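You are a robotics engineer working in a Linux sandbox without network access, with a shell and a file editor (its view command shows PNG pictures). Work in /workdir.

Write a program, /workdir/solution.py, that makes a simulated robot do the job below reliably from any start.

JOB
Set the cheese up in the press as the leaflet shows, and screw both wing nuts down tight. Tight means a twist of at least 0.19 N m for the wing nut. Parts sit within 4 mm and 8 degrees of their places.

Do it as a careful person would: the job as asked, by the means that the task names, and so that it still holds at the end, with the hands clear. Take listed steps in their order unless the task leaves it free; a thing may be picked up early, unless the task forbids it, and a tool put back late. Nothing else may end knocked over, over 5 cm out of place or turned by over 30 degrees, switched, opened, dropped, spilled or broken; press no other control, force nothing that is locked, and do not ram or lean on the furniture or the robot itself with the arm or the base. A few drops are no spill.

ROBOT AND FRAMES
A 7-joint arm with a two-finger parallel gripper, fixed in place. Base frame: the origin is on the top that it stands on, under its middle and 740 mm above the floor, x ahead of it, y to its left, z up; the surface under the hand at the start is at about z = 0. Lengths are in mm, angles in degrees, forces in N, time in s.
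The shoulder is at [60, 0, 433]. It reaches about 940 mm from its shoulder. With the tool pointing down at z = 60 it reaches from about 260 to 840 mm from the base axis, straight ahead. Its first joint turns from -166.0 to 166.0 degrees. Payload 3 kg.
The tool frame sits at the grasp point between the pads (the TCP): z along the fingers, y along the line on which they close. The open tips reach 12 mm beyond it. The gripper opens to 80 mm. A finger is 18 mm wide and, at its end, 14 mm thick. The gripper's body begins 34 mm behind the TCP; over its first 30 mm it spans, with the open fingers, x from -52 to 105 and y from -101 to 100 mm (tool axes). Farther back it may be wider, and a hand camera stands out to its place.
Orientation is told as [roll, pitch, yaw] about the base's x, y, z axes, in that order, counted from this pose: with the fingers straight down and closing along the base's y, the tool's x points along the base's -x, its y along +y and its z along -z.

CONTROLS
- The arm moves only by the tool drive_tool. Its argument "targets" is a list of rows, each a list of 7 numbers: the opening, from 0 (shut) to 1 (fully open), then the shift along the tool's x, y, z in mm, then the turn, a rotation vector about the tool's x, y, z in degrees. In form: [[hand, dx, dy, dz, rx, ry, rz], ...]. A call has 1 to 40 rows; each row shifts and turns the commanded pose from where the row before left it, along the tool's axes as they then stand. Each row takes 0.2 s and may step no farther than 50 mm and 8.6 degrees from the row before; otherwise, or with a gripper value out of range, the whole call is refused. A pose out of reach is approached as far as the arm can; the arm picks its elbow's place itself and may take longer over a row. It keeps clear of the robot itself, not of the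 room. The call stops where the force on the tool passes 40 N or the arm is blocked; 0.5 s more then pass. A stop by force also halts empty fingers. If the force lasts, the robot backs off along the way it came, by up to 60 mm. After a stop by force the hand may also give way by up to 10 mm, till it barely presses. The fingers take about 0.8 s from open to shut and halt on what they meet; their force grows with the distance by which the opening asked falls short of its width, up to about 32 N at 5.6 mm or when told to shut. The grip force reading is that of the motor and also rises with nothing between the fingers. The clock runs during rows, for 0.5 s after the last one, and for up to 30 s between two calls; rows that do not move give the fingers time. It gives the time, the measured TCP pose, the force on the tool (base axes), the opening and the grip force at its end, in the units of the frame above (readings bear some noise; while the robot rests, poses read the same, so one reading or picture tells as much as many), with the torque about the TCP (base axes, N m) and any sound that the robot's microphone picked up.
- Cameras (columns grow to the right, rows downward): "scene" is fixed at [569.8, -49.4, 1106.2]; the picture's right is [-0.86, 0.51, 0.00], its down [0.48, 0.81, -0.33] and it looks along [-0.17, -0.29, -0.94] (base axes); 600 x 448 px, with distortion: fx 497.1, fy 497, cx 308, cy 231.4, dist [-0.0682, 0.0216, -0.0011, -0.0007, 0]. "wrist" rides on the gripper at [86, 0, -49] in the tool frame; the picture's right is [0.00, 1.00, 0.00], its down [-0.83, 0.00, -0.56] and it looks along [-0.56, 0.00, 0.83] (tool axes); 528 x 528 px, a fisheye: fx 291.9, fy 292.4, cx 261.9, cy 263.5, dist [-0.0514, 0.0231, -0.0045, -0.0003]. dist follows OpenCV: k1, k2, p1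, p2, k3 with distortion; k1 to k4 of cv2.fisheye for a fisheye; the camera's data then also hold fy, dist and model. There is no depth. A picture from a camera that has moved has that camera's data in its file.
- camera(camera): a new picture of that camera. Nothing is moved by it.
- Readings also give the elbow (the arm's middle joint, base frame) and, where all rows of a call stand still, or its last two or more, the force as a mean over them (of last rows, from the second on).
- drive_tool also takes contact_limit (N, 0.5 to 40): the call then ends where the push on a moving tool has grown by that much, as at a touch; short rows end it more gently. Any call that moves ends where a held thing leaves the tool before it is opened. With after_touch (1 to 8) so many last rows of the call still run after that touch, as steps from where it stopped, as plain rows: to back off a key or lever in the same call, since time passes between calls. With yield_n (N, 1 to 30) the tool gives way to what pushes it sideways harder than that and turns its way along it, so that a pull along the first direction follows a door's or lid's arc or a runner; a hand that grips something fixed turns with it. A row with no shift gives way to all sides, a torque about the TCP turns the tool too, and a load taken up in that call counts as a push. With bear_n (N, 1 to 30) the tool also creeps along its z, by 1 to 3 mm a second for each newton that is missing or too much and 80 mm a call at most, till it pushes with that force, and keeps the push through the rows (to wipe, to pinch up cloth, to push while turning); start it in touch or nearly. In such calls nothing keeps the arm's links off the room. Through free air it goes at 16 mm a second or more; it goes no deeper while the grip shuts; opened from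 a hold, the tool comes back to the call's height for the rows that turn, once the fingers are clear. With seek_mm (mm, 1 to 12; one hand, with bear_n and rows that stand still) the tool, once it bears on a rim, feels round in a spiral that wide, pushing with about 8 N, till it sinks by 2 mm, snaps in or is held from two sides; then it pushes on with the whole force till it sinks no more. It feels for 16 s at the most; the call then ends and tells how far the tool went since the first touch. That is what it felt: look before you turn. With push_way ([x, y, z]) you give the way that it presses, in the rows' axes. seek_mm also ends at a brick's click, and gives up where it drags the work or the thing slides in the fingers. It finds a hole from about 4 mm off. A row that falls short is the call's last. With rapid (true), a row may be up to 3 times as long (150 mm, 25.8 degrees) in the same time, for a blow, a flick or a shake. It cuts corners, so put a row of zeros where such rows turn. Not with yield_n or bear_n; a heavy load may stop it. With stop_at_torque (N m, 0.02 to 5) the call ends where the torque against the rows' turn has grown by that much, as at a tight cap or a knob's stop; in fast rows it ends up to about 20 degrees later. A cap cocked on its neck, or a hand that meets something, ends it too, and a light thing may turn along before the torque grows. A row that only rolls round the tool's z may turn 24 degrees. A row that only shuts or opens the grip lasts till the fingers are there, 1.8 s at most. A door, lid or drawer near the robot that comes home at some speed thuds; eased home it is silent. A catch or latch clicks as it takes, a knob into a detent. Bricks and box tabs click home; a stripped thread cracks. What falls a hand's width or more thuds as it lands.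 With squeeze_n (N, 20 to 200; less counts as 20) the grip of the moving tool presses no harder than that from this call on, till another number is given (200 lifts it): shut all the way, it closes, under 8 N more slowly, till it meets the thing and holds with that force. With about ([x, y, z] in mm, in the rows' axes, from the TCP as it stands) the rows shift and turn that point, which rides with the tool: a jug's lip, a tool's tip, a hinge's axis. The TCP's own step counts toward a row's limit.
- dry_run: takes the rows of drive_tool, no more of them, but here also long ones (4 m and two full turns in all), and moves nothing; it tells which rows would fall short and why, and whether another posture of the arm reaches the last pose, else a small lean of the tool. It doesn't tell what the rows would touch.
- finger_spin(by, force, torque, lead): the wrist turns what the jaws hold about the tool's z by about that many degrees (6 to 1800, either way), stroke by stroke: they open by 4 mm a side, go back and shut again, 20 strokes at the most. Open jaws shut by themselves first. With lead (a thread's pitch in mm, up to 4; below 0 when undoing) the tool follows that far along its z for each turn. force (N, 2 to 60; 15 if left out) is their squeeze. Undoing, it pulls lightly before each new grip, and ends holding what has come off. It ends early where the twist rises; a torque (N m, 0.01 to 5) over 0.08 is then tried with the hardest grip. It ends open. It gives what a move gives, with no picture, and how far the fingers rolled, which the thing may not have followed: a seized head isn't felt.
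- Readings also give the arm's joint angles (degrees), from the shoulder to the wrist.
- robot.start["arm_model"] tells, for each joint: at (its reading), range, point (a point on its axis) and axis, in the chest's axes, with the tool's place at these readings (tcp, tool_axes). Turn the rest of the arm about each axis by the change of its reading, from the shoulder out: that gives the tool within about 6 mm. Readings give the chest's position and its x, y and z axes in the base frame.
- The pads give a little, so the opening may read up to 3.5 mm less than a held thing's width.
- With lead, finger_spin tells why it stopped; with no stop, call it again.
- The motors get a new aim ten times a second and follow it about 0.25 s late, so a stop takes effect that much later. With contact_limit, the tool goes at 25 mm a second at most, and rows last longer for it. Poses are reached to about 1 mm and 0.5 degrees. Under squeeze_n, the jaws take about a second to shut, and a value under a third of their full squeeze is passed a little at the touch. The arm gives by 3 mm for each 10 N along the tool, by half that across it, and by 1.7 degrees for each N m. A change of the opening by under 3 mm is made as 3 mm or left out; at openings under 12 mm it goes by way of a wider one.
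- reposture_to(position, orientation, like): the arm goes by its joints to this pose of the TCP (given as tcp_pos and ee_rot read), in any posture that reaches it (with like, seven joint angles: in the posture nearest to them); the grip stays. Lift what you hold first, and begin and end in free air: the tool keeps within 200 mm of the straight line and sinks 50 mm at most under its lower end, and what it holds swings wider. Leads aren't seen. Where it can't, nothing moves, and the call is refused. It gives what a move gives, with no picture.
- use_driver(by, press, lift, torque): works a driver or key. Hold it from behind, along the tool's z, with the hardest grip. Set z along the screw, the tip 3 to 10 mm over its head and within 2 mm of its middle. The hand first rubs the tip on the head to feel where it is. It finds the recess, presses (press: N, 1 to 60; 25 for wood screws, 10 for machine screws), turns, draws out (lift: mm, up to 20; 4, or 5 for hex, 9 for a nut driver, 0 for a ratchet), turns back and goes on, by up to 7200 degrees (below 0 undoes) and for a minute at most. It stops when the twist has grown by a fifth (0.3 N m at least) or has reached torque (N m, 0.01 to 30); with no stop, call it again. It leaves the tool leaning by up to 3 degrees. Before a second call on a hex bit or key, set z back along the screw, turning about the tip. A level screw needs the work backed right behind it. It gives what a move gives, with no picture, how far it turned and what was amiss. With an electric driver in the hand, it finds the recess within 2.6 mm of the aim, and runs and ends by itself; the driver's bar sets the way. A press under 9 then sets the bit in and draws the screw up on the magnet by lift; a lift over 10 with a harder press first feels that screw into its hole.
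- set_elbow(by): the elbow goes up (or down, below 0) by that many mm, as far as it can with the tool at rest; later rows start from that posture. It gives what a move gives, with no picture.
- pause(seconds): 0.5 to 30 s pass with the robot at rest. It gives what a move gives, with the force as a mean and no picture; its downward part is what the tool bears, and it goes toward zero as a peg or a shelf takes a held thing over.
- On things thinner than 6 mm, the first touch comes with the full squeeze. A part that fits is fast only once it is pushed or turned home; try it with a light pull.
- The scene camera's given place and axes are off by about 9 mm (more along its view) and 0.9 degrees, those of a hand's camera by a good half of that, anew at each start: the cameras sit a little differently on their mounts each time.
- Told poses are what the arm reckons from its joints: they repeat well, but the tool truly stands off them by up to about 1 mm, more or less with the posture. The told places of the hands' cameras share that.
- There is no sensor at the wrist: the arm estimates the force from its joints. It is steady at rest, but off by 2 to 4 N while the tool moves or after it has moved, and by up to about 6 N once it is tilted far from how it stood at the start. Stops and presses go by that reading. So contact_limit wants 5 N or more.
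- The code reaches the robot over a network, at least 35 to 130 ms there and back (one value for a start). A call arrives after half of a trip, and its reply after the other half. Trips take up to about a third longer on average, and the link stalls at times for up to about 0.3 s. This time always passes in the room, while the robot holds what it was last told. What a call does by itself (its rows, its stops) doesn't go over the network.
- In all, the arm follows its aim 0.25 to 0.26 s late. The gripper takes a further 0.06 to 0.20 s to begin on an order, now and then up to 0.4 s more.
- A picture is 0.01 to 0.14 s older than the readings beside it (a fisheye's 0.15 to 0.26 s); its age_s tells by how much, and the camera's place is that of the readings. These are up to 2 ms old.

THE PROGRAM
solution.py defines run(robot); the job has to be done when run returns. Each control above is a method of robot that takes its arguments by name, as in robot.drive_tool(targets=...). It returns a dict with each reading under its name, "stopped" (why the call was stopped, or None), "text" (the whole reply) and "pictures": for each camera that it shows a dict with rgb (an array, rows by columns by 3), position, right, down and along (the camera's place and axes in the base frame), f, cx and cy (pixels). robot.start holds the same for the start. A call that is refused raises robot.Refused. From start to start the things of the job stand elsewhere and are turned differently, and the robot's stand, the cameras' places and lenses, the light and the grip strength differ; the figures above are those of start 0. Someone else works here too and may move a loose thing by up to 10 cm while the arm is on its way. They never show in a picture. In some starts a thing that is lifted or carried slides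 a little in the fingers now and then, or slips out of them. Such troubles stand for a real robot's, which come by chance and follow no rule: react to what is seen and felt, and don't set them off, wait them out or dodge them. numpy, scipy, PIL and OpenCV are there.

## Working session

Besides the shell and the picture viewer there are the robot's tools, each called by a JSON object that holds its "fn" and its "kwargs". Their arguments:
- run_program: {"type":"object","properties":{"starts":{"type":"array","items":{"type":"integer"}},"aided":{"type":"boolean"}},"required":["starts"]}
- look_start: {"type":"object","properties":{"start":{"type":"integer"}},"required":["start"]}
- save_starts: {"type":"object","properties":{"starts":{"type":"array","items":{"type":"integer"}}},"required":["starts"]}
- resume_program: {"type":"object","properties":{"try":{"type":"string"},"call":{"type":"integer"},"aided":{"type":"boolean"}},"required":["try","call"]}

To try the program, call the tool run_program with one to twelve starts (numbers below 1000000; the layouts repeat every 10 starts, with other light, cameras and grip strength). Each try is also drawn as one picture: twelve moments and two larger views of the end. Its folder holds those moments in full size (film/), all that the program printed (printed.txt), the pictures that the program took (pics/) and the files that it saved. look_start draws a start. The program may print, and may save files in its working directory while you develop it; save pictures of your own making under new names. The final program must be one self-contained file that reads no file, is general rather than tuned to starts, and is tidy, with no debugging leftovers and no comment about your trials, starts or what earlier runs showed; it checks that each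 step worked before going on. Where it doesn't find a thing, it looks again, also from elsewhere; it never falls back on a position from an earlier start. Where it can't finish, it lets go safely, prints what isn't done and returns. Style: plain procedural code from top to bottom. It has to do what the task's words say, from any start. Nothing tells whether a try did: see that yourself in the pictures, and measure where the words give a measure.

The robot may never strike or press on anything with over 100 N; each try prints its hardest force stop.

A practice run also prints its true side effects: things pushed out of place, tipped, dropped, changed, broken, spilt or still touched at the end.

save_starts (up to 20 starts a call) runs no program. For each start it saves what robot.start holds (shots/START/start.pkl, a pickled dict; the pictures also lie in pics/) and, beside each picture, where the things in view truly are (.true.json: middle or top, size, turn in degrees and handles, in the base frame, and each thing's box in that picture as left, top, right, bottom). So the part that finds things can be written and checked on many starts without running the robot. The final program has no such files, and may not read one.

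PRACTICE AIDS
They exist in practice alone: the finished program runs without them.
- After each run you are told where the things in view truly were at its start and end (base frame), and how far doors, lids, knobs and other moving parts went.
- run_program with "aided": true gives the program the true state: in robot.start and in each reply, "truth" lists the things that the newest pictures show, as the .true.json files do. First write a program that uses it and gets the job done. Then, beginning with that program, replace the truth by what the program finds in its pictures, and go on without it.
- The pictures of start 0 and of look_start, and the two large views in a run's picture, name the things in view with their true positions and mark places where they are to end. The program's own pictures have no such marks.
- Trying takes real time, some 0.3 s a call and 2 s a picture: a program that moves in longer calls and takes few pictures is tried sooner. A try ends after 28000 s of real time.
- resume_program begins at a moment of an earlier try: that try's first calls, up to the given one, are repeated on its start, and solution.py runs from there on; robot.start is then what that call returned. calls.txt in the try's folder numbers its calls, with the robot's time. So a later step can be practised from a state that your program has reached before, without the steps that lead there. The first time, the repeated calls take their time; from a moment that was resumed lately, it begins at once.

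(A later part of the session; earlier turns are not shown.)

```bash
cd /workdir; sed -n 1,420p solution.py
```

```text
"""Set the cheese up in the press and screw both wing nuts down.

The leaflet's order: whey pan between the pins, mould in the pan, follower on
the curd, bar over both rods, a spring on each rod, a wing nut on each rod.
Lengths are in mm, angles in degrees; poses are 4 x 4 matrices in the base frame.
"""
import contextlib
import functools
import itertools

import cv2
import numpy as np
from scipy.fft import fft2, ifft2
from scipy.optimize import least_squares
from scipy.sparse.csgraph import shortest_path
from scipy.spatial.transform import Rotation

# ---------------------------------------------------------------- the things

DECK = 32.0
ROD_X = 100.0
ROD_TOP = 220.0
BOARD_TOP = 10.0
PAN_FLOOR = 4.0
CURD_TOP = 52.0
CLUTTER = 45.0
UPRIGHT = 7.0

# A tube is (x, y, inner radius, outer radius, bottom, top); a box is (x, y,
# half length, half width, bottom, top). A thing's origin is under its middle.
TUBES = {
    "press": [(x, 0, 0, 5, DECK, ROD_TOP) for x in (-ROD_X, ROD_X)]
    + [(x, y, 0, 3.8, DECK, 44) for x in (-52.9, 52.9) for y in (-52.9, 52.9)],
    "pan": [(0, 0, 66.6, 68.3, 0.5, 20), (0, 0, 0, 66.6, 0.5, PAN_FLOOR)],
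    "mould": [(0, 0, 49.5, 52.7, 0, 85), (0, 0, 0, 59.5, 0, 4), (0, 0, 0, 49.5, 0, CURD_TOP)],
    "follower": [(0, 0, 0, 47, 0.5, 14), (0, 0, 0, 18.8, 14, 60)],
    "spring": [(0, 0, 6.4, 12, 0, 36)],
    "nut": [(0, 0, 5, 10.5, 0, 14)],
    "cheese": [(0, 0, 0, 50, 3, 41)],
}
BOXES = {
    "press": [(0, 0, 129.3, 84.5, 0, DECK - 1)],
    "bar": [(0, 0, 124.8, 20.8, 0, 24)],
    "board": [(0, 0, 85, 60, 0, BOARD_TOP)],
    "nut": [(x, 0, 8, 2.3, 8, 26) for x in (-18, 18)],
    "stand": [(-15, 47, 175, 175, 65, 100), (10, 0, 125, 100, 100, 240), (-140, 160, 30, 30, 100, 1200)],
    "leaflet": [(0, 24 * i - 84, 210, 12, 0, 33 * (i + 1)) for i in range(8)],
}
ROUND = ("pan", "mould", "follower", "spring", "cheese")

# The height of a part's foot in its place, and the height from which it is led straight down.
SEATS = {"pan": (DECK, 50), "mould": (DECK + PAN_FLOOR, 60), "follower": (DECK + PAN_FLOOR + CURD_TOP, 127),
         "bar": (148, ROD_TOP + 4), "spring": (172, ROD_TOP + 4), "nut": (209, ROD_TOP + 4)}

state = {}  # the robot, its last readings and what it holds
world = {}  # the pose of every thing that has been seen and is not in the hand


class Trouble(Exception):
    """A step did not go as it should."""


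# ---------------------------------------------------------------- geometry

def pose(xyz=(0, 0, 0), yaw=0.0, pitch=0.0, roll=0.0):
    frame = np.eye(4)
    frame[:3, :3] = Rotation.from_euler("xyz", [roll, pitch, yaw], degrees=True).as_matrix()
    frame[:3, 3] = xyz
    return frame


DOWN = np.diag([-1.0, 1.0, -1.0, 1.0])
inverse = np.linalg.inv


def hand_pose(xyz, yaw, lean=0.0):
    """Fingers down, the camera behind as seen along yaw; lean tips the fingers forward."""
    return pose(xyz, yaw, -lean) @ DOWN


def nudge(change):
    """The pose of a shift and a rotation vector."""
    frame = np.eye(4)
    frame[:3, :3] = cv2.Rodrigues(np.radians(change[3:]))[0]
    frame[:3, 3] = change[:3]
    return frame


def shifted(frame, by):
    return pose(by) @ frame


def raised(frame, by):
    return shifted(frame, (0, 0, by))


def carry(frame, points):
    return np.asarray(points, float) @ frame[:3, :3].T + frame[:3, 3]


def heading(vector):
    return np.degrees(np.arctan2(vector[1], vector[0]))


def unit(angle):
    angle = np.radians(angle)
    return np.stack([np.cos(angle), np.sin(angle), 0 * angle], -1)


def wrap(angle, period=360.0):
    return (angle + period / 2) % period - period / 2


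def tilt_of(frame):
    return np.degrees(np.arccos(np.clip(frame[2, 2], -1, 1)))


def turn_between(a, b):
    return np.degrees(Rotation.from_matrix(a[:3, :3].T @ b[:3, :3]).as_rotvec())


def angle_between(a, b):
    return np.linalg.norm(turn_between(a, b))


def distance_between(a, b):
    return np.linalg.norm(a[:3, 3] - b[:3, 3])


def poses_between(a, b, step):
    """The straight way from one pose to another, in even steps."""
    shift, turn = b[:3, 3] - a[:3, 3], turn_between(a, b)
    count = int(max(np.linalg.norm(shift) / step, np.linalg.norm(turn) / min(8.0, step / 2))) + 1
    return [shifted(a @ nudge(np.r_[0, 0, 0, part * turn]), part * shift) for part in np.linspace(0, 1, count + 1)]


def kind_of(name):
    return name.split()[0]


def spun(kind, frame, angle):
    """The same pose of a thing, with its frame spun about its axis by as much of angle as its shape allows."""
    return frame @ pose(yaw=angle if kind in ROUND else 180 * round(angle / 180))


def distance_to(kind, points):
    """Signed distance of points, given in a thing's own frame, from that thing."""
    best = np.full(points.shape[:-1], np.inf)
    x, y, z = np.moveaxis(points, -1, 0)
    gaps = [[abs(x - cx) - a, abs(y - cy) - b, np.maximum(z0 - z, z - z1)]
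            for cx, cy, a, b, z0, z1 in BOXES.get(kind, [])]
    for cx, cy, inner, outer, z0, z1 in TUBES.get(kind, []):
        r = np.hypot(x - cx, y - cy)
        gaps.append([np.maximum(r - outer, inner - r if inner else -outer), np.maximum(z0 - z, z - z1)])
    for gap in map(np.array, gaps):
        best = np.minimum(best, np.linalg.norm(np.maximum(gap, 0), axis=0) + np.minimum(gap.max(0), 0))
    return best


def segment(a, b, spacing):
    """Points along a straight edge, each followed by the edge's direction."""
    a, b = np.array(a, float), np.array(b, float)
    length = np.linalg.norm(b - a)
    count = max(2, int(length / spacing))
    steps = (np.arange(count)[:, None] + 0.5) / count
    return np.c_[a + steps * (b - a), np.tile((b - a) / length, (count, 1))]


def ring(x, y, z, radius, spacing):
    count = max(16, int(2 * np.pi * radius / spacing))
    angles = np.arange(count) * 360.0 / count
    return np.c_[[x, y, z] + radius * unit(angles), unit(angles + 90)]


def rectangle(x, y, a, b, z, spacing):
    corners = [(x + a, y + b, z), (x - a, y + b, z), (x - a, y - b, z), (x + a, y - b, z)]
    return np.vstack([segment(corners[i - 1], corners[i], spacing) for i in range(4)])


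@functools.cache
def hull_points(kind):
    edges = [ring(x, y, z, r, 10) for x, y, _, r, *ends in TUBES.get(kind, []) for z in ends]
    edges += [rectangle(x, y, a, b, z, 10) for x, y, a, b, *ends in BOXES.get(kind, []) for z in ends]
    return np.vstack(edges)[:, :3]


def middle_of(kind):
    return np.array([0, 0, hull_points(kind)[:, 2].max() / 2])


def bottom_of(kind, frame):
    return carry(frame, hull_points(kind))[:, 2].min()


# ---------------------------------------------------------------- the arm

# Balls (x, y, z, radius) that fill the hand, its camera and the last link, in tool axes.
HAND_BALLS = np.array(
    [(0, y, -55, 22) for y in range(-81, 82, 18)]
    + [(0, y, -80, 30) for y in range(-75, 76, 25)]
    + [(-38, 0, -58, 18), (-38, 0, -84, 18), (92, 0, -62, 21), (58, 0, -77, 12), (0, -75, -138, 28)]
    + [(0, 0, z, 47) for z in (-140, -180, -220, -255)], float)
# Balls of the wrist and forearm: (back along the forearm, along joint 6's axis, radius).
ARM_BALLS = np.array([(0, 0, 50), (0, 55, 52), (0, 80, 52), (60, 80, 44), (120, 85, 42), (180, 55, 50),
                      (240, 10, 58), (310, 0, 60)], float)
BULK = len(HAND_BALLS) + len(ARM_BALLS)
LIMIT_MARGIN = np.array([5, 5, 5, 1.5, 5, 2, 6])
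LONGEST_LEG = np.array([25, 25, 25, 25, 25, 25, 90])
# How unwilling each joint is to turn: in a posture of our choice, and as the arm itself goes along a straight way.
CHOSEN = np.array([0.002, 0.002, 0.02, 0.002, 0.02, 0.002, 0.002])
STRAIGHT = np.full(7, 0.01)


def arm_at(joints):
    """A point and the axis of every joint, and the tool's pose."""
    model = state["arm"]
    turn, shift = np.eye(3), state["chest"]
    points, axes = [], []
    for axis, point, angle in zip(model["axis"], model["point"], np.radians(joints - model["at"])):
        points.append(turn @ point + shift)
        axes.append(turn @ axis)
        step = cv2.Rodrigues(axis * angle)[0]
        shift = shift + turn @ (point - step @ point)
        turn = turn @ step
    tool = np.eye(4)
    tool[:3, :3] = turn @ model["tool_axes"].T
    tool[:3, 3] = turn @ model["tcp"] + shift
    return np.array(points), np.array(axes), tool


def joint_limits():
    """Limits a little inside the true ones, which also keep the elbow up, bent and near the arm's plane."""
    low, high = state["arm"]["range"].T + [LIMIT_MARGIN, -LIMIT_MARGIN]
    low[1:4], high[2] = (-55, -65, 36), 65
    return low, high


def joints_for(target, seed, stiffness=CHOSEN):
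    """Joint angles near seed that put the tool at target, or None."""
    low, high = joint_limits()
    joints = np.clip(seed, low, high)
    for _ in range(40):
        points, axes, tool = arm_at(joints)
        twist = cv2.Rodrigues(target[:3, :3] @ tool[:3, :3].T)[0].ravel()
        error = np.r_[target[:3, 3] - tool[:3, 3], 200 * twist]
        jacobian = np.radians(np.r_[np.cross(axes, tool[:3, 3] - points).T, 200 * axes.T])
        push = jacobian.T @ error + stiffness ** 2 * (seed - joints)
        normal = jacobian.T @ jacobian + np.diag(stiffness ** 2 + 1e-5 * error @ error)
        step = np.linalg.solve(normal, push)
        free = ~(((joints <= low) & (step < 0)) | ((joints >= high) & (step > 0)))
        step[:] = 0
        step[free] = np.linalg.solve(normal[np.ix_(free, free)], push[free])
        joints = np.clip(joints + step * min(1, 20 / (abs(step).max() + 1e-9)), low, high)
        if abs(step).max() < 0.02:
            break
    return joints if np.linalg.norm(error) < 0.5 else None


def from_shoulder(xyz):
    """Level distance and bearing of a point from the shoulder."""
    offset = np.asarray(xyz)[:2] - state["arm"]["point"][0][:2]
    return np.linalg.norm(offset), heading(offset)


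def polar(distance, bearing, z):
    return np.r_[state["arm"]["point"][0][:2], z] + distance * unit(bearing)


def posture_for(target, folded=False):
    """Joint angles for a pose, elbow up. Folded, the hand hangs inside the wrist: for near things."""
    distance, bearing = from_shoulder(target[:3, 3])
    roll = bearing - heading(target[:3, 1]) + 90
    if folded:
        seed = [bearing + 5, 25, 10, 155, 150, -5, roll - 150]
    else:
        seed = [bearing, 25, 0, np.interp(distance, [300, 800], [160, 70]), 0, 25, roll]
    seed[6] = wrap(seed[6] + 45) - 45
    return joints_for(target, np.array(seed, float))


def room_at(points, ignore=()):
    """How far each point is from the nearest known thing."""
    return np.min([distance_to(kind_of(name), carry(inverse(frame), points))
                   for name, frame in world.items() if name not in ignore], axis=0)


def room_for(joints, opening, ignore=(), grip=None, floor=-5.0):
    """The distances of the arm's bulk, its fingers and what they hold from the things around and from a floor."""
    points, axes, tool = arm_at(joints)
    fingers = [(0, side * (opening / 2 + out), z, 9)
               for side in (-1, 1) for out, z in ((6, 3), (9, -12), (16, -26))]
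    balls = np.r_[HAND_BALLS, fingers]
    centres = np.r_[points[5] - ARM_BALLS[:, :1] * axes[4] + ARM_BALLS[:, 1:2] * axes[5], carry(tool, balls[:, :3])]
    radii = np.r_[ARM_BALLS[:, 2], balls[:, 3]]
    if grip:
        load = carry(tool @ grip[1], hull_points(kind_of(grip[0])))
        centres, radii = np.r_[centres, load], np.r_[radii, np.zeros(len(load))]
    return np.minimum(room_at(centres, ignore), centres[:, 2] - floor) - radii


def clearance(joints):
    return room_for(joints, state["gap"], grip=state["grip"], floor=CLUTTER).min()


def swing_is_clear(a, b, margin):
    return all(clearance(joints) >= margin for joints in np.linspace(a, b, int(abs(b - a).max() / 2.5) + 2))


def tightness_of(way, most=0.8):
    """How tight it gets, from 0 (ample room) to most, when the hand carries its load straight from pose to pose.

    The farther the arm has gone, the less sure its posture is, and the more room it wants. Joints at their
    limits and a twisted arm count as tight, too. A way that is tighter than most gives inf.
    """
    joints, tightness = state["joints"], 0.0
    for a, b in zip([state["tool"]] + way, way):
        for hand in poses_between(a, b, 20)[1:]:
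            joints = joints_for(hand, joints, STRAIGHT)
            if joints is None:
                return np.inf
            room = room_for(joints, state["gap"] + 16, grip=state["grip"], floor=-np.inf)
            ample = np.where(np.arange(len(room)) < BULK, 30.0, 12.0)
            wanted = np.minimum(ample, 0.3 * distance_between(state["tool"], hand))
            tightness = max(tightness, ((wanted - room) / ample).max(), 0.6 * (joints == joint_limits()).any(),
                            min(0.6, abs(joints - state["joints"])[[2, 4]].max() / 50 - 0.55))
            if tightness > most:
                return np.inf
    return tightness


def stops_near(joints):
    """Postures above and beside a given one, from which the way may be clear."""
    tool = arm_at(joints)[2]
    distance, bearing = from_shoulder(tool[:3, 3])
    z = tool[2, 3]
    if abs(joints[4]) > 60:
        unfolded = [joints_for(hand_pose(polar(reach, bearing, height), bearing - joints[6]),
                               np.array([bearing, 0, 0, 160, 0, 30, joints[6]]))
                    for reach, height in ((max(distance, 312), 200), (312, 280), (312, 345))]
        return [np.clip(stop + (swivel, 0, 0, 0, 0, 0, roll), *joint_limits())
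                for stop in [joints] + unfolded if stop is not None
                for swivel, roll in ((0, 0), (0, 60), (0, -60), (30, 0), (-30, 0))]
    reach = np.clip(distance, 312, 760)
    places = [(reach, 0, height) for height in (z + 50, z + 110, 345) if z < height <= 345]
    places.append((np.clip(distance, 340, 700), 0, 430))
    if state["grip"] and z < 250:
        places += [(reach, side * np.degrees(170 / reach), z + up) for side in (-1, 1) for up in (0, 70)]
    stops = []
    for reach, aside, height in places:
        above = pose(yaw=aside) @ tool
        above[:3, 3] = polar(reach, bearing + aside, height)
        stops.append(joints_for(above, joints + [aside, 0, 0, 0, 0, 0, 0]))
    return [stop for stop in stops if stop is not None]


def shortest_route(stops, margin):
    """The cheapest chain of clear swings from the first of these postures to the second, or None."""
    at_ends = min(margin, clearance(stops[0]) - 1.5, clearance(stops[1]) - 1.5)
    stops = np.array(stops[:2] + [joints for joints in stops[2:] if clearance(joints) > margin])
    heights = np.array([arm_at(joints)[2][2, 3] for joints in stops])
    cost = abs(stops[:, None] - stops).max(2) + 25 + heights * (0.2 if state["grip"] else 0)
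    is_clear = functools.cache(lambda a, b: swing_is_clear(stops[a], stops[b], at_ends if min(a, b) < 2 else margin))
    while True:
        before = shortest_path(cost, indices=0, return_predecessors=True)[1]
        if before[1] < 0:
            return None
        route = [1]
        while route[0]:
            route.insert(0, before[route[0]])
        blocked_leg = next((leg for leg in zip(route, route[1:]) if not is_clear(*leg)), None)
        if not blocked_leg:
            return list(stops[route[1:]])
        cost[blocked_leg] = np.inf


def route_to(goal):
    """Postures to swing through, ending with goal, that keep clear of everything known."""
    ends = [state["joints"], goal]
    stops = stops_near(ends[0]) + stops_near(goal)
    scatter = state["dice"].normal(0, (15, 12, 10, 8, 20, 15, 35), (60, 1, 7))
    others = list(np.clip(ends + scatter, *joint_limits()).reshape(-1, 7))
    for via, margin in ((stops, 20), (stops, 10), (stops + others[:40], 10), (stops + others, 6)):
        route = shortest_route(ends + via, margin)
        if route:
            return route
    raise Trouble("no clear way for the arm")


# ---------------------------------------------------------------- moving

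def note(reply):
    roll, pitch, yaw = reply["ee_rot"]
    state.update(tool=pose(reply["tcp_pos"], yaw, pitch, roll) @ DOWN, gap=reply["finger_gap"],
                 joints=np.array(reply["joint angles"], float))
    return reply


def holds():
    return 0.4 * state["width"] < state["gap"] < 1.15 * state["width"] + 2


def drive(rows, **options):
    """Run rows of (shift, turn) with the present opening. Returns why it stopped, or None."""
    rows = [[state["opening"] / 80] + [float(v) for v in row] for row in rows]
    for first in range(0, len(rows), 40):
        stopped = note(state["robot"].drive_tool(targets=rows[first:first + 40], **options))["stopped"]
        if state["grip"] and not holds():
            raise Trouble(f"the {kind_of(state['grip'][0])} slipped out of the fingers")
        if stopped:
            return stopped
    return None


STILL = [0.0] * 6


def rows_to(target, step):
    poses = poses_between(state["tool"], target, step)
    return [np.r_[(inverse(a) @ b)[:3, 3], turn_between(a, b)] for a, b in zip(poses, poses[1:])]
```

```bash
cd /workdir; sed -n 420,900p solution.py
```

```text
def move(target, step=25.0):
    """Go straight to a pose through free air."""
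    stopped = drive(rows_to(target, step))
    if stopped or distance_between(state["tool"], target) > 6:
        raise Trouble(f"the hand did not get to its place ({stopped})")


def move_exactly(target, step=25.0):
    move(target, step)
    for _ in range(3):
        if distance_between(state["tool"], target) < 0.3 and angle_between(state["tool"], target) < 0.2:
            break
        drive(rows_to(target, step) + [STILL])


def feel_to(target, step=2.0):
    """Go slowly toward a pose; True if something was touched on the way. An early touch is felt twice."""
    touch = np.full(3, np.inf)
    for _ in range(4):
        if not drive(rows_to(target, step), contact_limit=7.0):
            return False
        here = state["tool"][:3, 3]
        if np.linalg.norm(here - target[:3, 3]) < 8 or np.linalg.norm(here - touch) < 2.5:
            break
        touch = here
    return True


def set_opening(width):
    state["opening"] = float(np.clip(width, 0, 80))
    drive([STILL])


def swing(goal):
    """Go by the joints, in legs so short that the arm keeps to the planned way."""
    legs = int((abs(goal - state["joints"]) / LONGEST_LEG).max()) + 1
    for joints in np.linspace(state["joints"], goal, legs + 1)[1:]:
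        tool = arm_at(joints)[2]
        angles = Rotation.from_matrix((tool @ DOWN)[:3, :3]).as_euler("xyz", degrees=True)
        reply = state["robot"].reposture_to(position=tool[:3, 3].tolist(), orientation=angles.tolist(),
                                            like=joints.tolist())
        if note(reply)["stopped"]:
            raise Trouble(f"the arm was stopped on its way ({reply['stopped']})")


def travel(goal):
    """Take the arm to the joint angles goal, round everything in the way. If it refuses, set out from higher up."""
    if goal is None:
        raise Trouble("a place is out of reach")
    for _ in range(4):
        with contextlib.suppress(state["robot"].Refused):
            for joints in route_to(goal):
                swing(joints)
            return
        higher = raised(state["tool"], 60)
        if tightness_of([higher]) < 1:
            move(higher)
    raise Trouble("the arm cannot swing to its place")


def begin(robot):
    world.clear()
    world["stand"] = pose()
    state.clear()
    state.update(robot=robot, opening=80.0, grip=None, mount=np.eye(4), lost={}, dice=np.random.default_rng(0),
                 arm={key: np.array(value, float) for key, value in robot.start["arm_model"].items()},
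                 chest=np.array(robot.start["chest position"], float))
    state["arm"]["axis"] /= np.linalg.norm(state["arm"]["axis"], axis=1)[:, None]
    note(robot.start)


# ---------------------------------------------------------------- seeing

def view_of(reply, camera):
    view = dict(reply["pictures"][camera])
    view["told"] = np.eye(4)
    view["told"][:3] = np.array([view["right"], view["down"], view["along"], view["position"]], float).T
    view["image"] = cv2.GaussianBlur(view["rgb"].astype(np.float32), (0, 0), 0.6)
    view.update(on_hand=camera == "wrist", tool=state["tool"], gap=state["gap"])
    return view


def look(camera="wrist"):
    """Take a picture with the arm at rest."""
    note(state["robot"].pause(seconds=0.5))
    return view_of(state["robot"].camera(camera=camera), camera)


def camera_of(view, mount=None):
    if not view["on_hand"]:
        return view["told"]
    return view["told"] @ (state["mount"] if mount is None else mount)


def project(view, points, mount=None):
    camera = camera_of(view, mount)
    x, y, z = np.moveaxis((points - camera[:3, 3]) @ camera[:3, :3], -1, 0)
    k = view["dist"]
    if view["model"] == "fisheye":
        r = np.hypot(x, y) + 1e-9
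        angle = np.minimum(np.arctan2(r, z), 1.5)
        scale = angle * np.polyval([k[3], k[2], k[1], k[0], 1], angle ** 2) / r
        u, v = x * scale, y * scale
    else:
        x, y = (np.clip(c / np.maximum(z, 1), -1.2, 1.2) for c in (x, y))
        r = x * x + y * y
        scale = np.polyval([k[4], k[1], k[0], 1], r)
        u = x * scale + 2 * k[2] * x * y + k[3] * (r + 2 * x * x)
        v = y * scale + 2 * k[3] * x * y + k[2] * (r + 2 * y * y)
    return np.stack([view["f"] * u + view["cx"], view["fy"] * v + view["cy"]], -1)


def sample(image, pixels):
    pixels = pixels.astype(np.float32)
    return cv2.remap(image, pixels[..., 0], pixels[..., 1], cv2.INTER_LINEAR)


def blocked(points, eye, boxes, tubes, shrink=0.4):
    """Which of the sight lines from the points to the eye pass through these solids."""
    ray = eye - points + 1e-9
    hit = np.zeros(points.shape[:-1], bool)
    for x, y, a, b, z0, z1 in boxes:
        low, high = np.array([x - a, y - b, z0]) + shrink, np.array([x + a, y + b, z1]) - shrink
        t0, t1 = (low - points) / ray, (high - points) / ray
        hit |= np.maximum(np.minimum(t0, t1).max(-1), 0) < np.minimum(np.maximum(t0, t1).min(-1), 1)
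    for x, y, inner, outer, z0, z1 in tubes:
        t0, t1 = ((z - points[..., 2]) / ray[..., 2] for z in (z0 + shrink, z1 - shrink))
        first, last = np.maximum(np.minimum(t0, t1), 0), np.minimum(np.maximum(t0, t1), 1)
        flat, way = points[..., :2] - (x, y), ray[..., :2]
        nearest = np.clip(-(flat * way).sum(-1) / (way * way).sum(-1), first, last)
        near, r0, r1 = (np.linalg.norm(flat + t[..., None] * way, axis=-1) for t in (nearest, first, last))
        hit |= (first < last) & (near < outer - shrink) & (np.maximum(r0, r1) > inner + shrink)
    return hit


def in_sight(view, points, things):
    """Which points lie in the picture, hidden neither by the hand nor by any of the things."""
    pixels = project(view, points)
    size = np.array(view["rgb"].shape[1::-1])
    seen = ((pixels > 4) & (pixels < size - 5)).all(-1)
    eye = camera_of(view)[:3, 3]
    solids = [(frame, BOXES.get(kind_of(name), []), TUBES.get(kind_of(name), []))
              for name, frame in things.items() if name != "leaflet"]
    if view["on_hand"]:
        seen &= np.linalg.norm(pixels - (view["cx"], view["cy"]), axis=-1) < 284
        half = view["gap"] / 2
        hand = [(0, 0, 25, 105, -110, -31)]
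        for side in (-1, 1):
            hand += [(0, side * (half + 8), 10, 7.5, -12, 13), (0, side * (half + 17), 13, 14, -36, -8)]
        solids.append((view["tool"], hand, []))
    for frame, boxes, tubes in solids:
        back = inverse(frame)
        seen &= ~blocked(carry(back, points), carry(back, eye), boxes, tubes)
    return seen


LEAFLET = np.array([(-210, -96, 0), (210, -96, 0), (210, 96, 265), (-210, 96, 265)])
WING = [(9, 3.5), (21.8, 9), (25.8, 20), (22.5, 27), (15, 26.2), (8, 14)]
NUT_PARTS = [np.vstack([ring(0, 0, 0, 12, 3), ring(0, 0, 14, 9.5, 3)])[:, :3]] + [
    np.array([(side * x, y, z) for x, z in WING for y in (-2.25, 2.25)]) for side in (-1, 1)]


def silhouette(parts, eye):
    """The outer contour, seen from eye, of a thing that is made of convex parts."""
    axes = np.linalg.svd(eye[None])[2]

    def flat(points):
        local = (points - eye) @ axes.T
        return (100 * local[:, 1:] / local[:, :1]).astype(np.float32)

    loops = [part[cv2.convexHull(flat(part), returnPoints=False)[:, 0]] for part in parts]
    edges = []
    for loop in loops:
        edge = np.vstack([segment(a, b, 1.2) for a, b in zip(loop, np.roll(loop, 1, 0))])
        others = [flat(other) for other in loops if other is not loop]
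        edges.append(edge[[all(cv2.pointPolygonTest(other, tuple(spot), True) < -0.3 for other in others)
                           for spot in flat(edge[:, :3])]])
    return np.vstack(edges)


def outline(kind, eye):
    """The edges of a thing that stand out when seen from eye: points, each with its direction."""
    edges = []

    def rim(x, y, z, radius, facing, spacing):
        """facing: 1 keeps the half toward the eye, -1 the other half, 0 all of it."""
        edge = ring(x, y, z, radius, spacing)
        outward = (edge[:, :2] - (x, y)) / radius
        edges.append(edge[facing * ((eye[:2] - edge[:, :2]) * outward).sum(1) >= 0])

    def flanks(x, y, radius, z0, z1, spacing):
        reach = np.linalg.norm(eye[:2] - (x, y))
        if reach > 1.5 * radius:
            for side in (-1, 1):
                foot = (x, y, 0) + radius * unit(heading(eye[:2] - (x, y))
                                                 + side * np.degrees(np.arccos(radius / reach)))
                edges.append(segment(foot + (0, 0, z0), foot + (0, 0, z1), spacing))

    if kind in ("press", "bar", "board"):
        _, _, a, b, _, top = BOXES[kind][0]
        edge = rectangle(0, 0, a, b, top, 6 if kind == "press" else 3)
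        outward = np.c_[edge[:, 4], -edge[:, 3]]
        if kind == "press":
            edge[((eye[:2] - edge[:, :2]) * outward).sum(1) > 0, 2] = 0
        edges.append(edge)
    if kind == "press":
        for x in (-ROD_X, ROD_X):
            flanks(x, 0, 5, 60, ROD_TOP - 4, 6)
            rim(x, 0, ROD_TOP - 0.7, 4.8, -1, 1.5)
    elif kind == "bar":
        for x in (-ROD_X, ROD_X):
            rim(x, 0, 24, 6, 0, 1)
    elif kind == "spring":
        for z, facing in ((36, -1 if eye[2] > 36 else 1), (0, -1 if eye[2] < 0 else 1)):
            rim(0, 0, z, 12, facing, 0.8)
            if facing < 0 and abs(eye[2] - z) > 0.25 * np.linalg.norm(eye[:2]):
                rim(0, 0, z, 6.4, 0, 0.8)
        flanks(0, 0, 12, 0, 36, 0.8)
    elif kind == "pan":
        rim(0, 0, 20.5, 68.6, 0, 4)
        rim(0, 0, 4.2, 64.8, -1, 4)
        flanks(0, 0, 68.3, 0, 20, 4)
    elif kind == "mould":
        rim(0, 0, 86, 52.7, -1, 3.5)
        rim(0, 0, 86, 49.5, 1, 3.5)
        rim(0, 0, 0, 59.5, 1, 3.5)
        flanks(0, 0, 52.7, 30, 85, 3.5)
    elif kind == "follower":
        rim(0, 0, 60, 18.8, 0, 2)
        rim(0, 0, 14, 47, 0, 3)
        rim(0, 0, 1, 47, 1, 3)
        flanks(0, 0, 18.8, 18, 58, 3)
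    elif kind == "cheese":
        rim(0, 0, 41, 50, -1, 4)
        rim(0, 0, 3, 50, 1, 4)
    elif kind == "nut":
        edges.append(silhouette(NUT_PARTS, eye))
    elif kind == "leaflet":
        edges += [segment(a, b, 10) for a, b in zip(LEAFLET, np.roll(LEAFLET, 1, 0))]
    return np.vstack(edges)


def visible_edges(name, frame, view):
    edges = outline(kind_of(name), carry(inverse(frame), camera_of(view)[:3, 3]))
    things = {**world, name: frame}
    if kind_of(name) == "nut":
        del things[name]
    if state["grip"] and state["grip"][0] != name:
        things[state["grip"][0]] = view["tool"] @ state["grip"][1]
    return edges[in_sight(view, carry(frame, edges[:, :3]), things)]


def edge_profiles(view, frame, edges, offsets):
    """Where the edges fall in the picture, their normals, and the contrast at offsets along those."""
    pixels = project(view, carry(frame, edges[:, :3]))
    along = project(view, carry(frame, edges[:, :3] + 0.2 * edges[:, 3:])) - pixels
    along /= np.linalg.norm(along, axis=1)[:, None] + 1e-9
    normal = np.c_[-along[:, 1], along[:, 0]]
    spots = pixels[:, None] + offsets[:, None] * normal[:, None]
    step = sum(sign * sample(view["image"], spots + (sign * 0.5 * normal + aside * along)[:, None])
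               for sign in (-1, 1) for aside in (-1, 0, 1))
    return pixels, normal, np.linalg.norm(step, axis=2) / 3


def match_edges(view, frame, edges, reach):
    """The picture's edge next to each edge point: its place, its normal and whether there is one."""
    offsets = np.arange(-reach - 0.5, reach + 0.6, 0.5)
    pixels, normal, contrast = edge_profiles(view, frame, edges, offsets)
    peak = (contrast[:, 1:-1] >= contrast[:, :-2]) & (contrast[:, 1:-1] > contrast[:, 2:])
    best = np.argmax(peak * contrast[:, 1:-1] * np.exp(-0.5 * (offsets[1:-1] / reach) ** 2), axis=1)
    rows = np.arange(len(edges))
    before, top, after = (contrast[rows, best + i] for i in range(3))
    offset = offsets[best + 1] + 0.25 * np.clip((before - after) / (before - 2 * top + after - 1e-9), -1, 1)
    return pixels + offset[:, None] * normal, normal, peak[rows, best] & (top > 6)


# How far (x, y, z, and turns about them) a pose may be expected to lie from its first guess.
STANDING = (20, 20, 0, 0, 0, 10)
UNCALIBRATED = (20, 20, 10, 1.5, 1.5, 10)
FREE = (8, 8, 8, 8, 8, 8)


def fit(name, guess, views, spread=STANDING, reaches=(5, 3, 2, 1.5), pivot=None, near=None, calibrate=False):
    """Fit a thing's outline to the pictures. Returns its pose and the share of edge points that agree.

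    The spread is counted in the axes of pivot, or of the thing. With near, only the edges close to
    that point of the thing count. With calibrate, the wrist camera's place on its mount is fitted too.
    """
    spread = np.r_[spread, np.array([8, 8, 8, 1, 1, 0]) * calibrate]
    spread[5] *= kind_of(name) not in ROUND
    pivot = guess if pivot is None else pivot
    from_pivot, first_mount = inverse(pivot) @ guess, state["mount"]

    def poses(values):
        return pivot @ nudge(spread[:6] * values[:6]) @ from_pivot, first_mount @ nudge(spread[6:] * values[6:])

    def misfit(values, matches):
        frame, mount = poses(values)
        return np.concatenate([((project(view, carry(frame, points), mount) - spots) * normal).sum(1)
                               for view, points, spots, normal in matches] + [0.5 * values])

    frame, change, share = guess, np.zeros(12), 0.0
    for reach in reaches:
        matches, count = [], 0
        for view in views:
            edges = visible_edges(name, frame, view)
            if near is not None:
                edges = edges[np.linalg.norm(edges[:, :3] - near, axis=1) < 45]
            count += len(edges)
            if len(edges):
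                spots, normal, found = match_edges(view, frame, edges, reach)
                matches.append((view, edges[found, :3], spots[found], normal[found]))
        if sum(len(match[1]) for match in matches) < 10:
            return guess, 0.0
        result = least_squares(misfit, change, args=(matches,), loss="cauchy", f_scale=max(0.4, reach / 4),
                               max_nfev=25)
        change = result.x
        frame, state["mount"] = poses(change)
        share = (abs(result.fun[:-12]) < 0.8).sum() / max(count, 50 if near is None else 15)
    return frame, share


def fit_near(name, guess, views, spread, pivot=None, near=None, trust=0.0):
    """The best of several fits, begun to all sides of the guess. With trust, a fit that keeps to it is preferred."""
    pivot = guess if pivot is None else pivot
    starts = [np.zeros(6)] + [side * 0.8 * step for step in np.diag(spread) if step.max() > 2 for side in (-1, 1)]
    fits = [fit(name, pivot @ nudge(start) @ inverse(pivot) @ guess, views, spread, reaches, pivot, near)
            for start in starts for reaches in ((3, 2, 1.5), (10, 6, 4, 2.5, 1.5))]
    changes = np.array([angle_between(guess, frame) + distance_between(guess, frame) for frame, _ in fits])
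    return fits[np.argmax([share for _, share in fits] - 0.005 * changes - trust * np.minimum(changes / 6, 1))]


# ---------------------------------------------------------------- finding

# A thing's tint, as the logarithms of red over green and of blue over green.
TINTS = {"press": (0.38, -0.3), "pan": (0.04, -0.04), "mould": (0, -0.07), "follower": (0.09, -0.27),
         "bar": (0.46, -0.4), "board": (0.42, -0.38), "leaflet": (0, -0.05), "spring": (-0.42, 0.5),
         "nut": (0.42, -0.65), "cheese": (0.15, -0.58)}
TABLE_TINT = np.array([0.14, -0.22])
# The share of its outline that has to agree with the picture for a thing to count as seen.
SURE = {"press": 0.42, "pan": 0.5, "mould": 0.45, "follower": 0.55, "bar": 0.55, "board": 0.5,
        "leaflet": 0.3, "spring": 0.5, "nut": 0.5, "cheese": 0.45}


def tint_of(colours):
    logs = np.log(colours + 8)
    return logs[..., ::2] - logs[..., 1:2]


def stencil(kind):
    """The level edges by which a thing is searched for, the search's cell size and its step of turn."""
    if kind == "press":
        return [rectangle(0, 0, 129.3, 84.5, 31, 3), rectangle(0, 0, 129.3, 84.5, 0, 6)], 4, 3
    if kind == "bar":
        return [rectangle(0, 0, 124.8, 20.8, 24, 4)] + [ring(x, 0, 24, 6, 1) for x in (-ROD_X, ROD_X)], 2.5, 2
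    if kind == "board":
        return [rectangle(0, 0, 85, 60, BOARD_TOP - 2, 3)], 3, 3
    if kind == "leaflet":
        return [segment(*LEAFLET[:2], 8)] + [segment((x, -77, 28), (x, -57, 28), 1.5) for x in (-210, 210)], 4, 2
    if kind == "nut":
        wings = [rectangle(x, 0, 7, 2.3, 22, 1.5) for x in (-19, 19)]
        return [ring(0, 0, 14, 9.5, 2), ring(0, 0, 0, 12, 3)] + wings, 1, 8
    rings = {"pan": [(20, 67.5)], "mould": [(85, 52), (0, 59.5)], "follower": [(14, 47), (60, 18.8)],
             "spring": [(36, 12), (36, 6.4)], "cheese": [(41, 50), (3, 50)]}[kind]
    return [ring(0, 0, z, radius, radius / 16) for z, radius in rings], min(2.5, rings[0][1] / 10), 360


def edge_map(kind, view, points):
    """Edges next to a thing's tint on a level grid, as complex numbers of twice the normal's angle."""
    seen = cv2.erode(in_sight(view, points, {}).astype(np.uint8), np.ones((5, 5)))
    image = cv2.GaussianBlur(sample(view["image"], project(view, points)), (0, 0), 0.8)
    alike = np.exp(-((tint_of(image) - TINTS[kind]) ** 2).sum(2) / 0.2 ** 2)
    slope = cv2.Sobel(image, -1, 1, 0) + 1j * cv2.Sobel(image, -1, 0, 1)
    edges = (slope ** 2).sum(2) / ((abs(slope) ** 2).sum(2) + 80.0 ** 2)
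    return (seen * cv2.dilate(cv2.blur(alike, (3, 3)), np.ones((7, 7))) * edges).astype(np.complex64)


def level_grid(kind, radius, cell):
    """A grid about the origin, wide enough for a thing anywhere within radius."""
    half = int((radius + np.linalg.norm(hull_points(kind), axis=1).max()) / cell) + 3
    steps = (np.arange(cv2.getOptimalDFTSize(2 * half)) - half) * cell
    return np.stack(np.broadcast_arrays(steps, steps[:, None], 0), -1)


def spectrum(points, directions, grid):
    """The filter that sums an edge map along these edges."""
    marks = np.zeros(grid.shape[:2], np.complex64)
    spots = np.round(points / (grid[0, 1, 0] - grid[0, 0, 0])).astype(int) % len(grid)
    np.add.at(marks, (spots[:, 1], spots[:, 0]), -np.exp(2j * np.arctan2(directions[:, 1], directions[:, 0])))
    return fft2(marks).conj()


def peaks(trials, grid, radius, count, apart):
    """The best poses and their scores, from trials of a pose and its scores when shifted over the grid."""
    best, winner, poses = np.zeros(grid.shape[:2]), np.zeros(grid.shape[:2], int), []
    for frame, score in trials:
        winner[score > best] = len(poses)
        best = np.maximum(best, score)
        poses.append(frame)
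    best[np.linalg.norm(grid, axis=2) > radius] = 0
    found = []
    for _ in range(count):
        spot = np.unravel_index(best.argmax(), best.shape)
        found.append((shifted(poses[winner[spot]], grid[spot]), best[spot]))
        best[np.linalg.norm(grid - grid[spot], axis=2) < apart] = 0
    return found


def upright_trials(kind, views, around, grid):
    """Scores of a thing that stands at the height of around, in each of its turns."""
    edges, _, step = stencil(kind)
    edges = np.vstack(edges)
    layers = {z: fft2(sum(edge_map(kind, view, grid + around + (0, 0, z)) for view in views))
              for z in set(edges[:, 2])}
    for turn in range(0, 360 if kind == "leaflet" else 180, step):
        points, directions = (carry(pose(yaw=turn), part) for part in (edges[:, :3], edges[:, 3:]))
        total = sum(layer * spectrum(points[edges[:, 2] == z], directions[edges[:, 2] == z], grid)
                    for z, layer in layers.items())
        yield pose(around, turn), ifft2(total).real / len(edges)


def attitudes(kind):
    """The ways in which a part may lie after a fall."""
    if kind == "bar":
        return [pose(yaw=yaw, pitch=pitch) for yaw in range(0, 180, 3) for pitch in (-12, 0, 12)]
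    if kind == "nut":
        tilts = ((0, 0), (0, 30), (0, 55), (0, 90), (0, 121), (25, 0), (45, 0), (30, 35), (30, -35))
        return [pose(yaw=yaw, pitch=pitch, roll=roll) for pitch, roll in tilts
                for yaw in range(0, 360 if pitch or roll else 180, 12)]
    tilts = {"spring": (25, 50, 90), "follower": (15, 30, 45)}.get(kind, (12, 24))
    return [pose()] + [pose(yaw=yaw, roll=tilt) for tilt in tilts for yaw in range(0, 360, 30 if tilt < 60 else 10)]


def fallen_trials(kind, views, around, grid, heights):
    """Scores of a part whose middle is near around and at one of the heights, in each of its attitudes."""
    layers = {z: [fft2(edge_map(kind, view, grid + (*around[:2], z))) for view in views] for z in heights}
    for attitude in attitudes(kind):
        frame = attitude @ pose(-middle_of(kind))
        filters, count = [], 0
        for view in views:
            eye = camera_of(view)[:3, 3] - around
            edges = outline(kind, carry(inverse(frame), eye))
            ends = carry(frame, [edges[:, :3], edges[:, :3] + edges[:, 3:]])
            cast = eye + (ends - eye) * eye[2] / (eye[2] - ends[..., 2:])
            filters.append(spectrum(cast[0], cast[1] - cast[0], grid))
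            count += len(edges)
        for z in heights:
            if z + bottom_of(kind, frame) > -10:
                total = sum(layer * one for layer, one in zip(layers[z], filters))
                yield shifted(frame, (*around[:2], z)), ifft2(total).real / count


def tint_at(views, frame, edges):
    points = carry(frame, edges[:, :3])
    tints = np.vstack([tint_of(sample(view["image"], project(view, points)[None])[0])[in_sight(view, points, {})]
                       for view in views])
    return np.median(tints, axis=0) if len(tints) > 10 else np.full(2, np.nan)


def stands_out(kind, frame, views):
    """Whether a straight-edged thing at this pose differs in tint from the table round it as it should."""
    if kind == "leaflet":
        inside, outside = segment((-200, -88, 11), (200, 0, 132), 8), segment((-200, -115, 0), (200, -115, 0), 8)
    elif kind in ("press", "bar", "board"):
        _, _, a, b, _, top = BOXES[kind][0]
        inside, outside = rectangle(0, 0, a - 8, b - 8, top, 8), rectangle(0, 0, a + 25, b + 25, 0, 8)
    else:
        return True
    inside, outside = tint_at(views, frame, inside), tint_at(views, frame, outside)
    contrast = TINTS[kind] - TABLE_TINT
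    return (inside - outside) @ contrast > 0.5 * contrast @ contrast and abs(outside - TABLE_TINT).max() < 0.2


def is_free(name, frame):
    """Whether a thing at this pose would be clear of all the other things."""
    body = carry(frame, hull_points(kind_of(name)) * 0.86 + (0, 0, 3))
    return room_at(body, ignore=[name] + riders_of(name)).min() > -1
```

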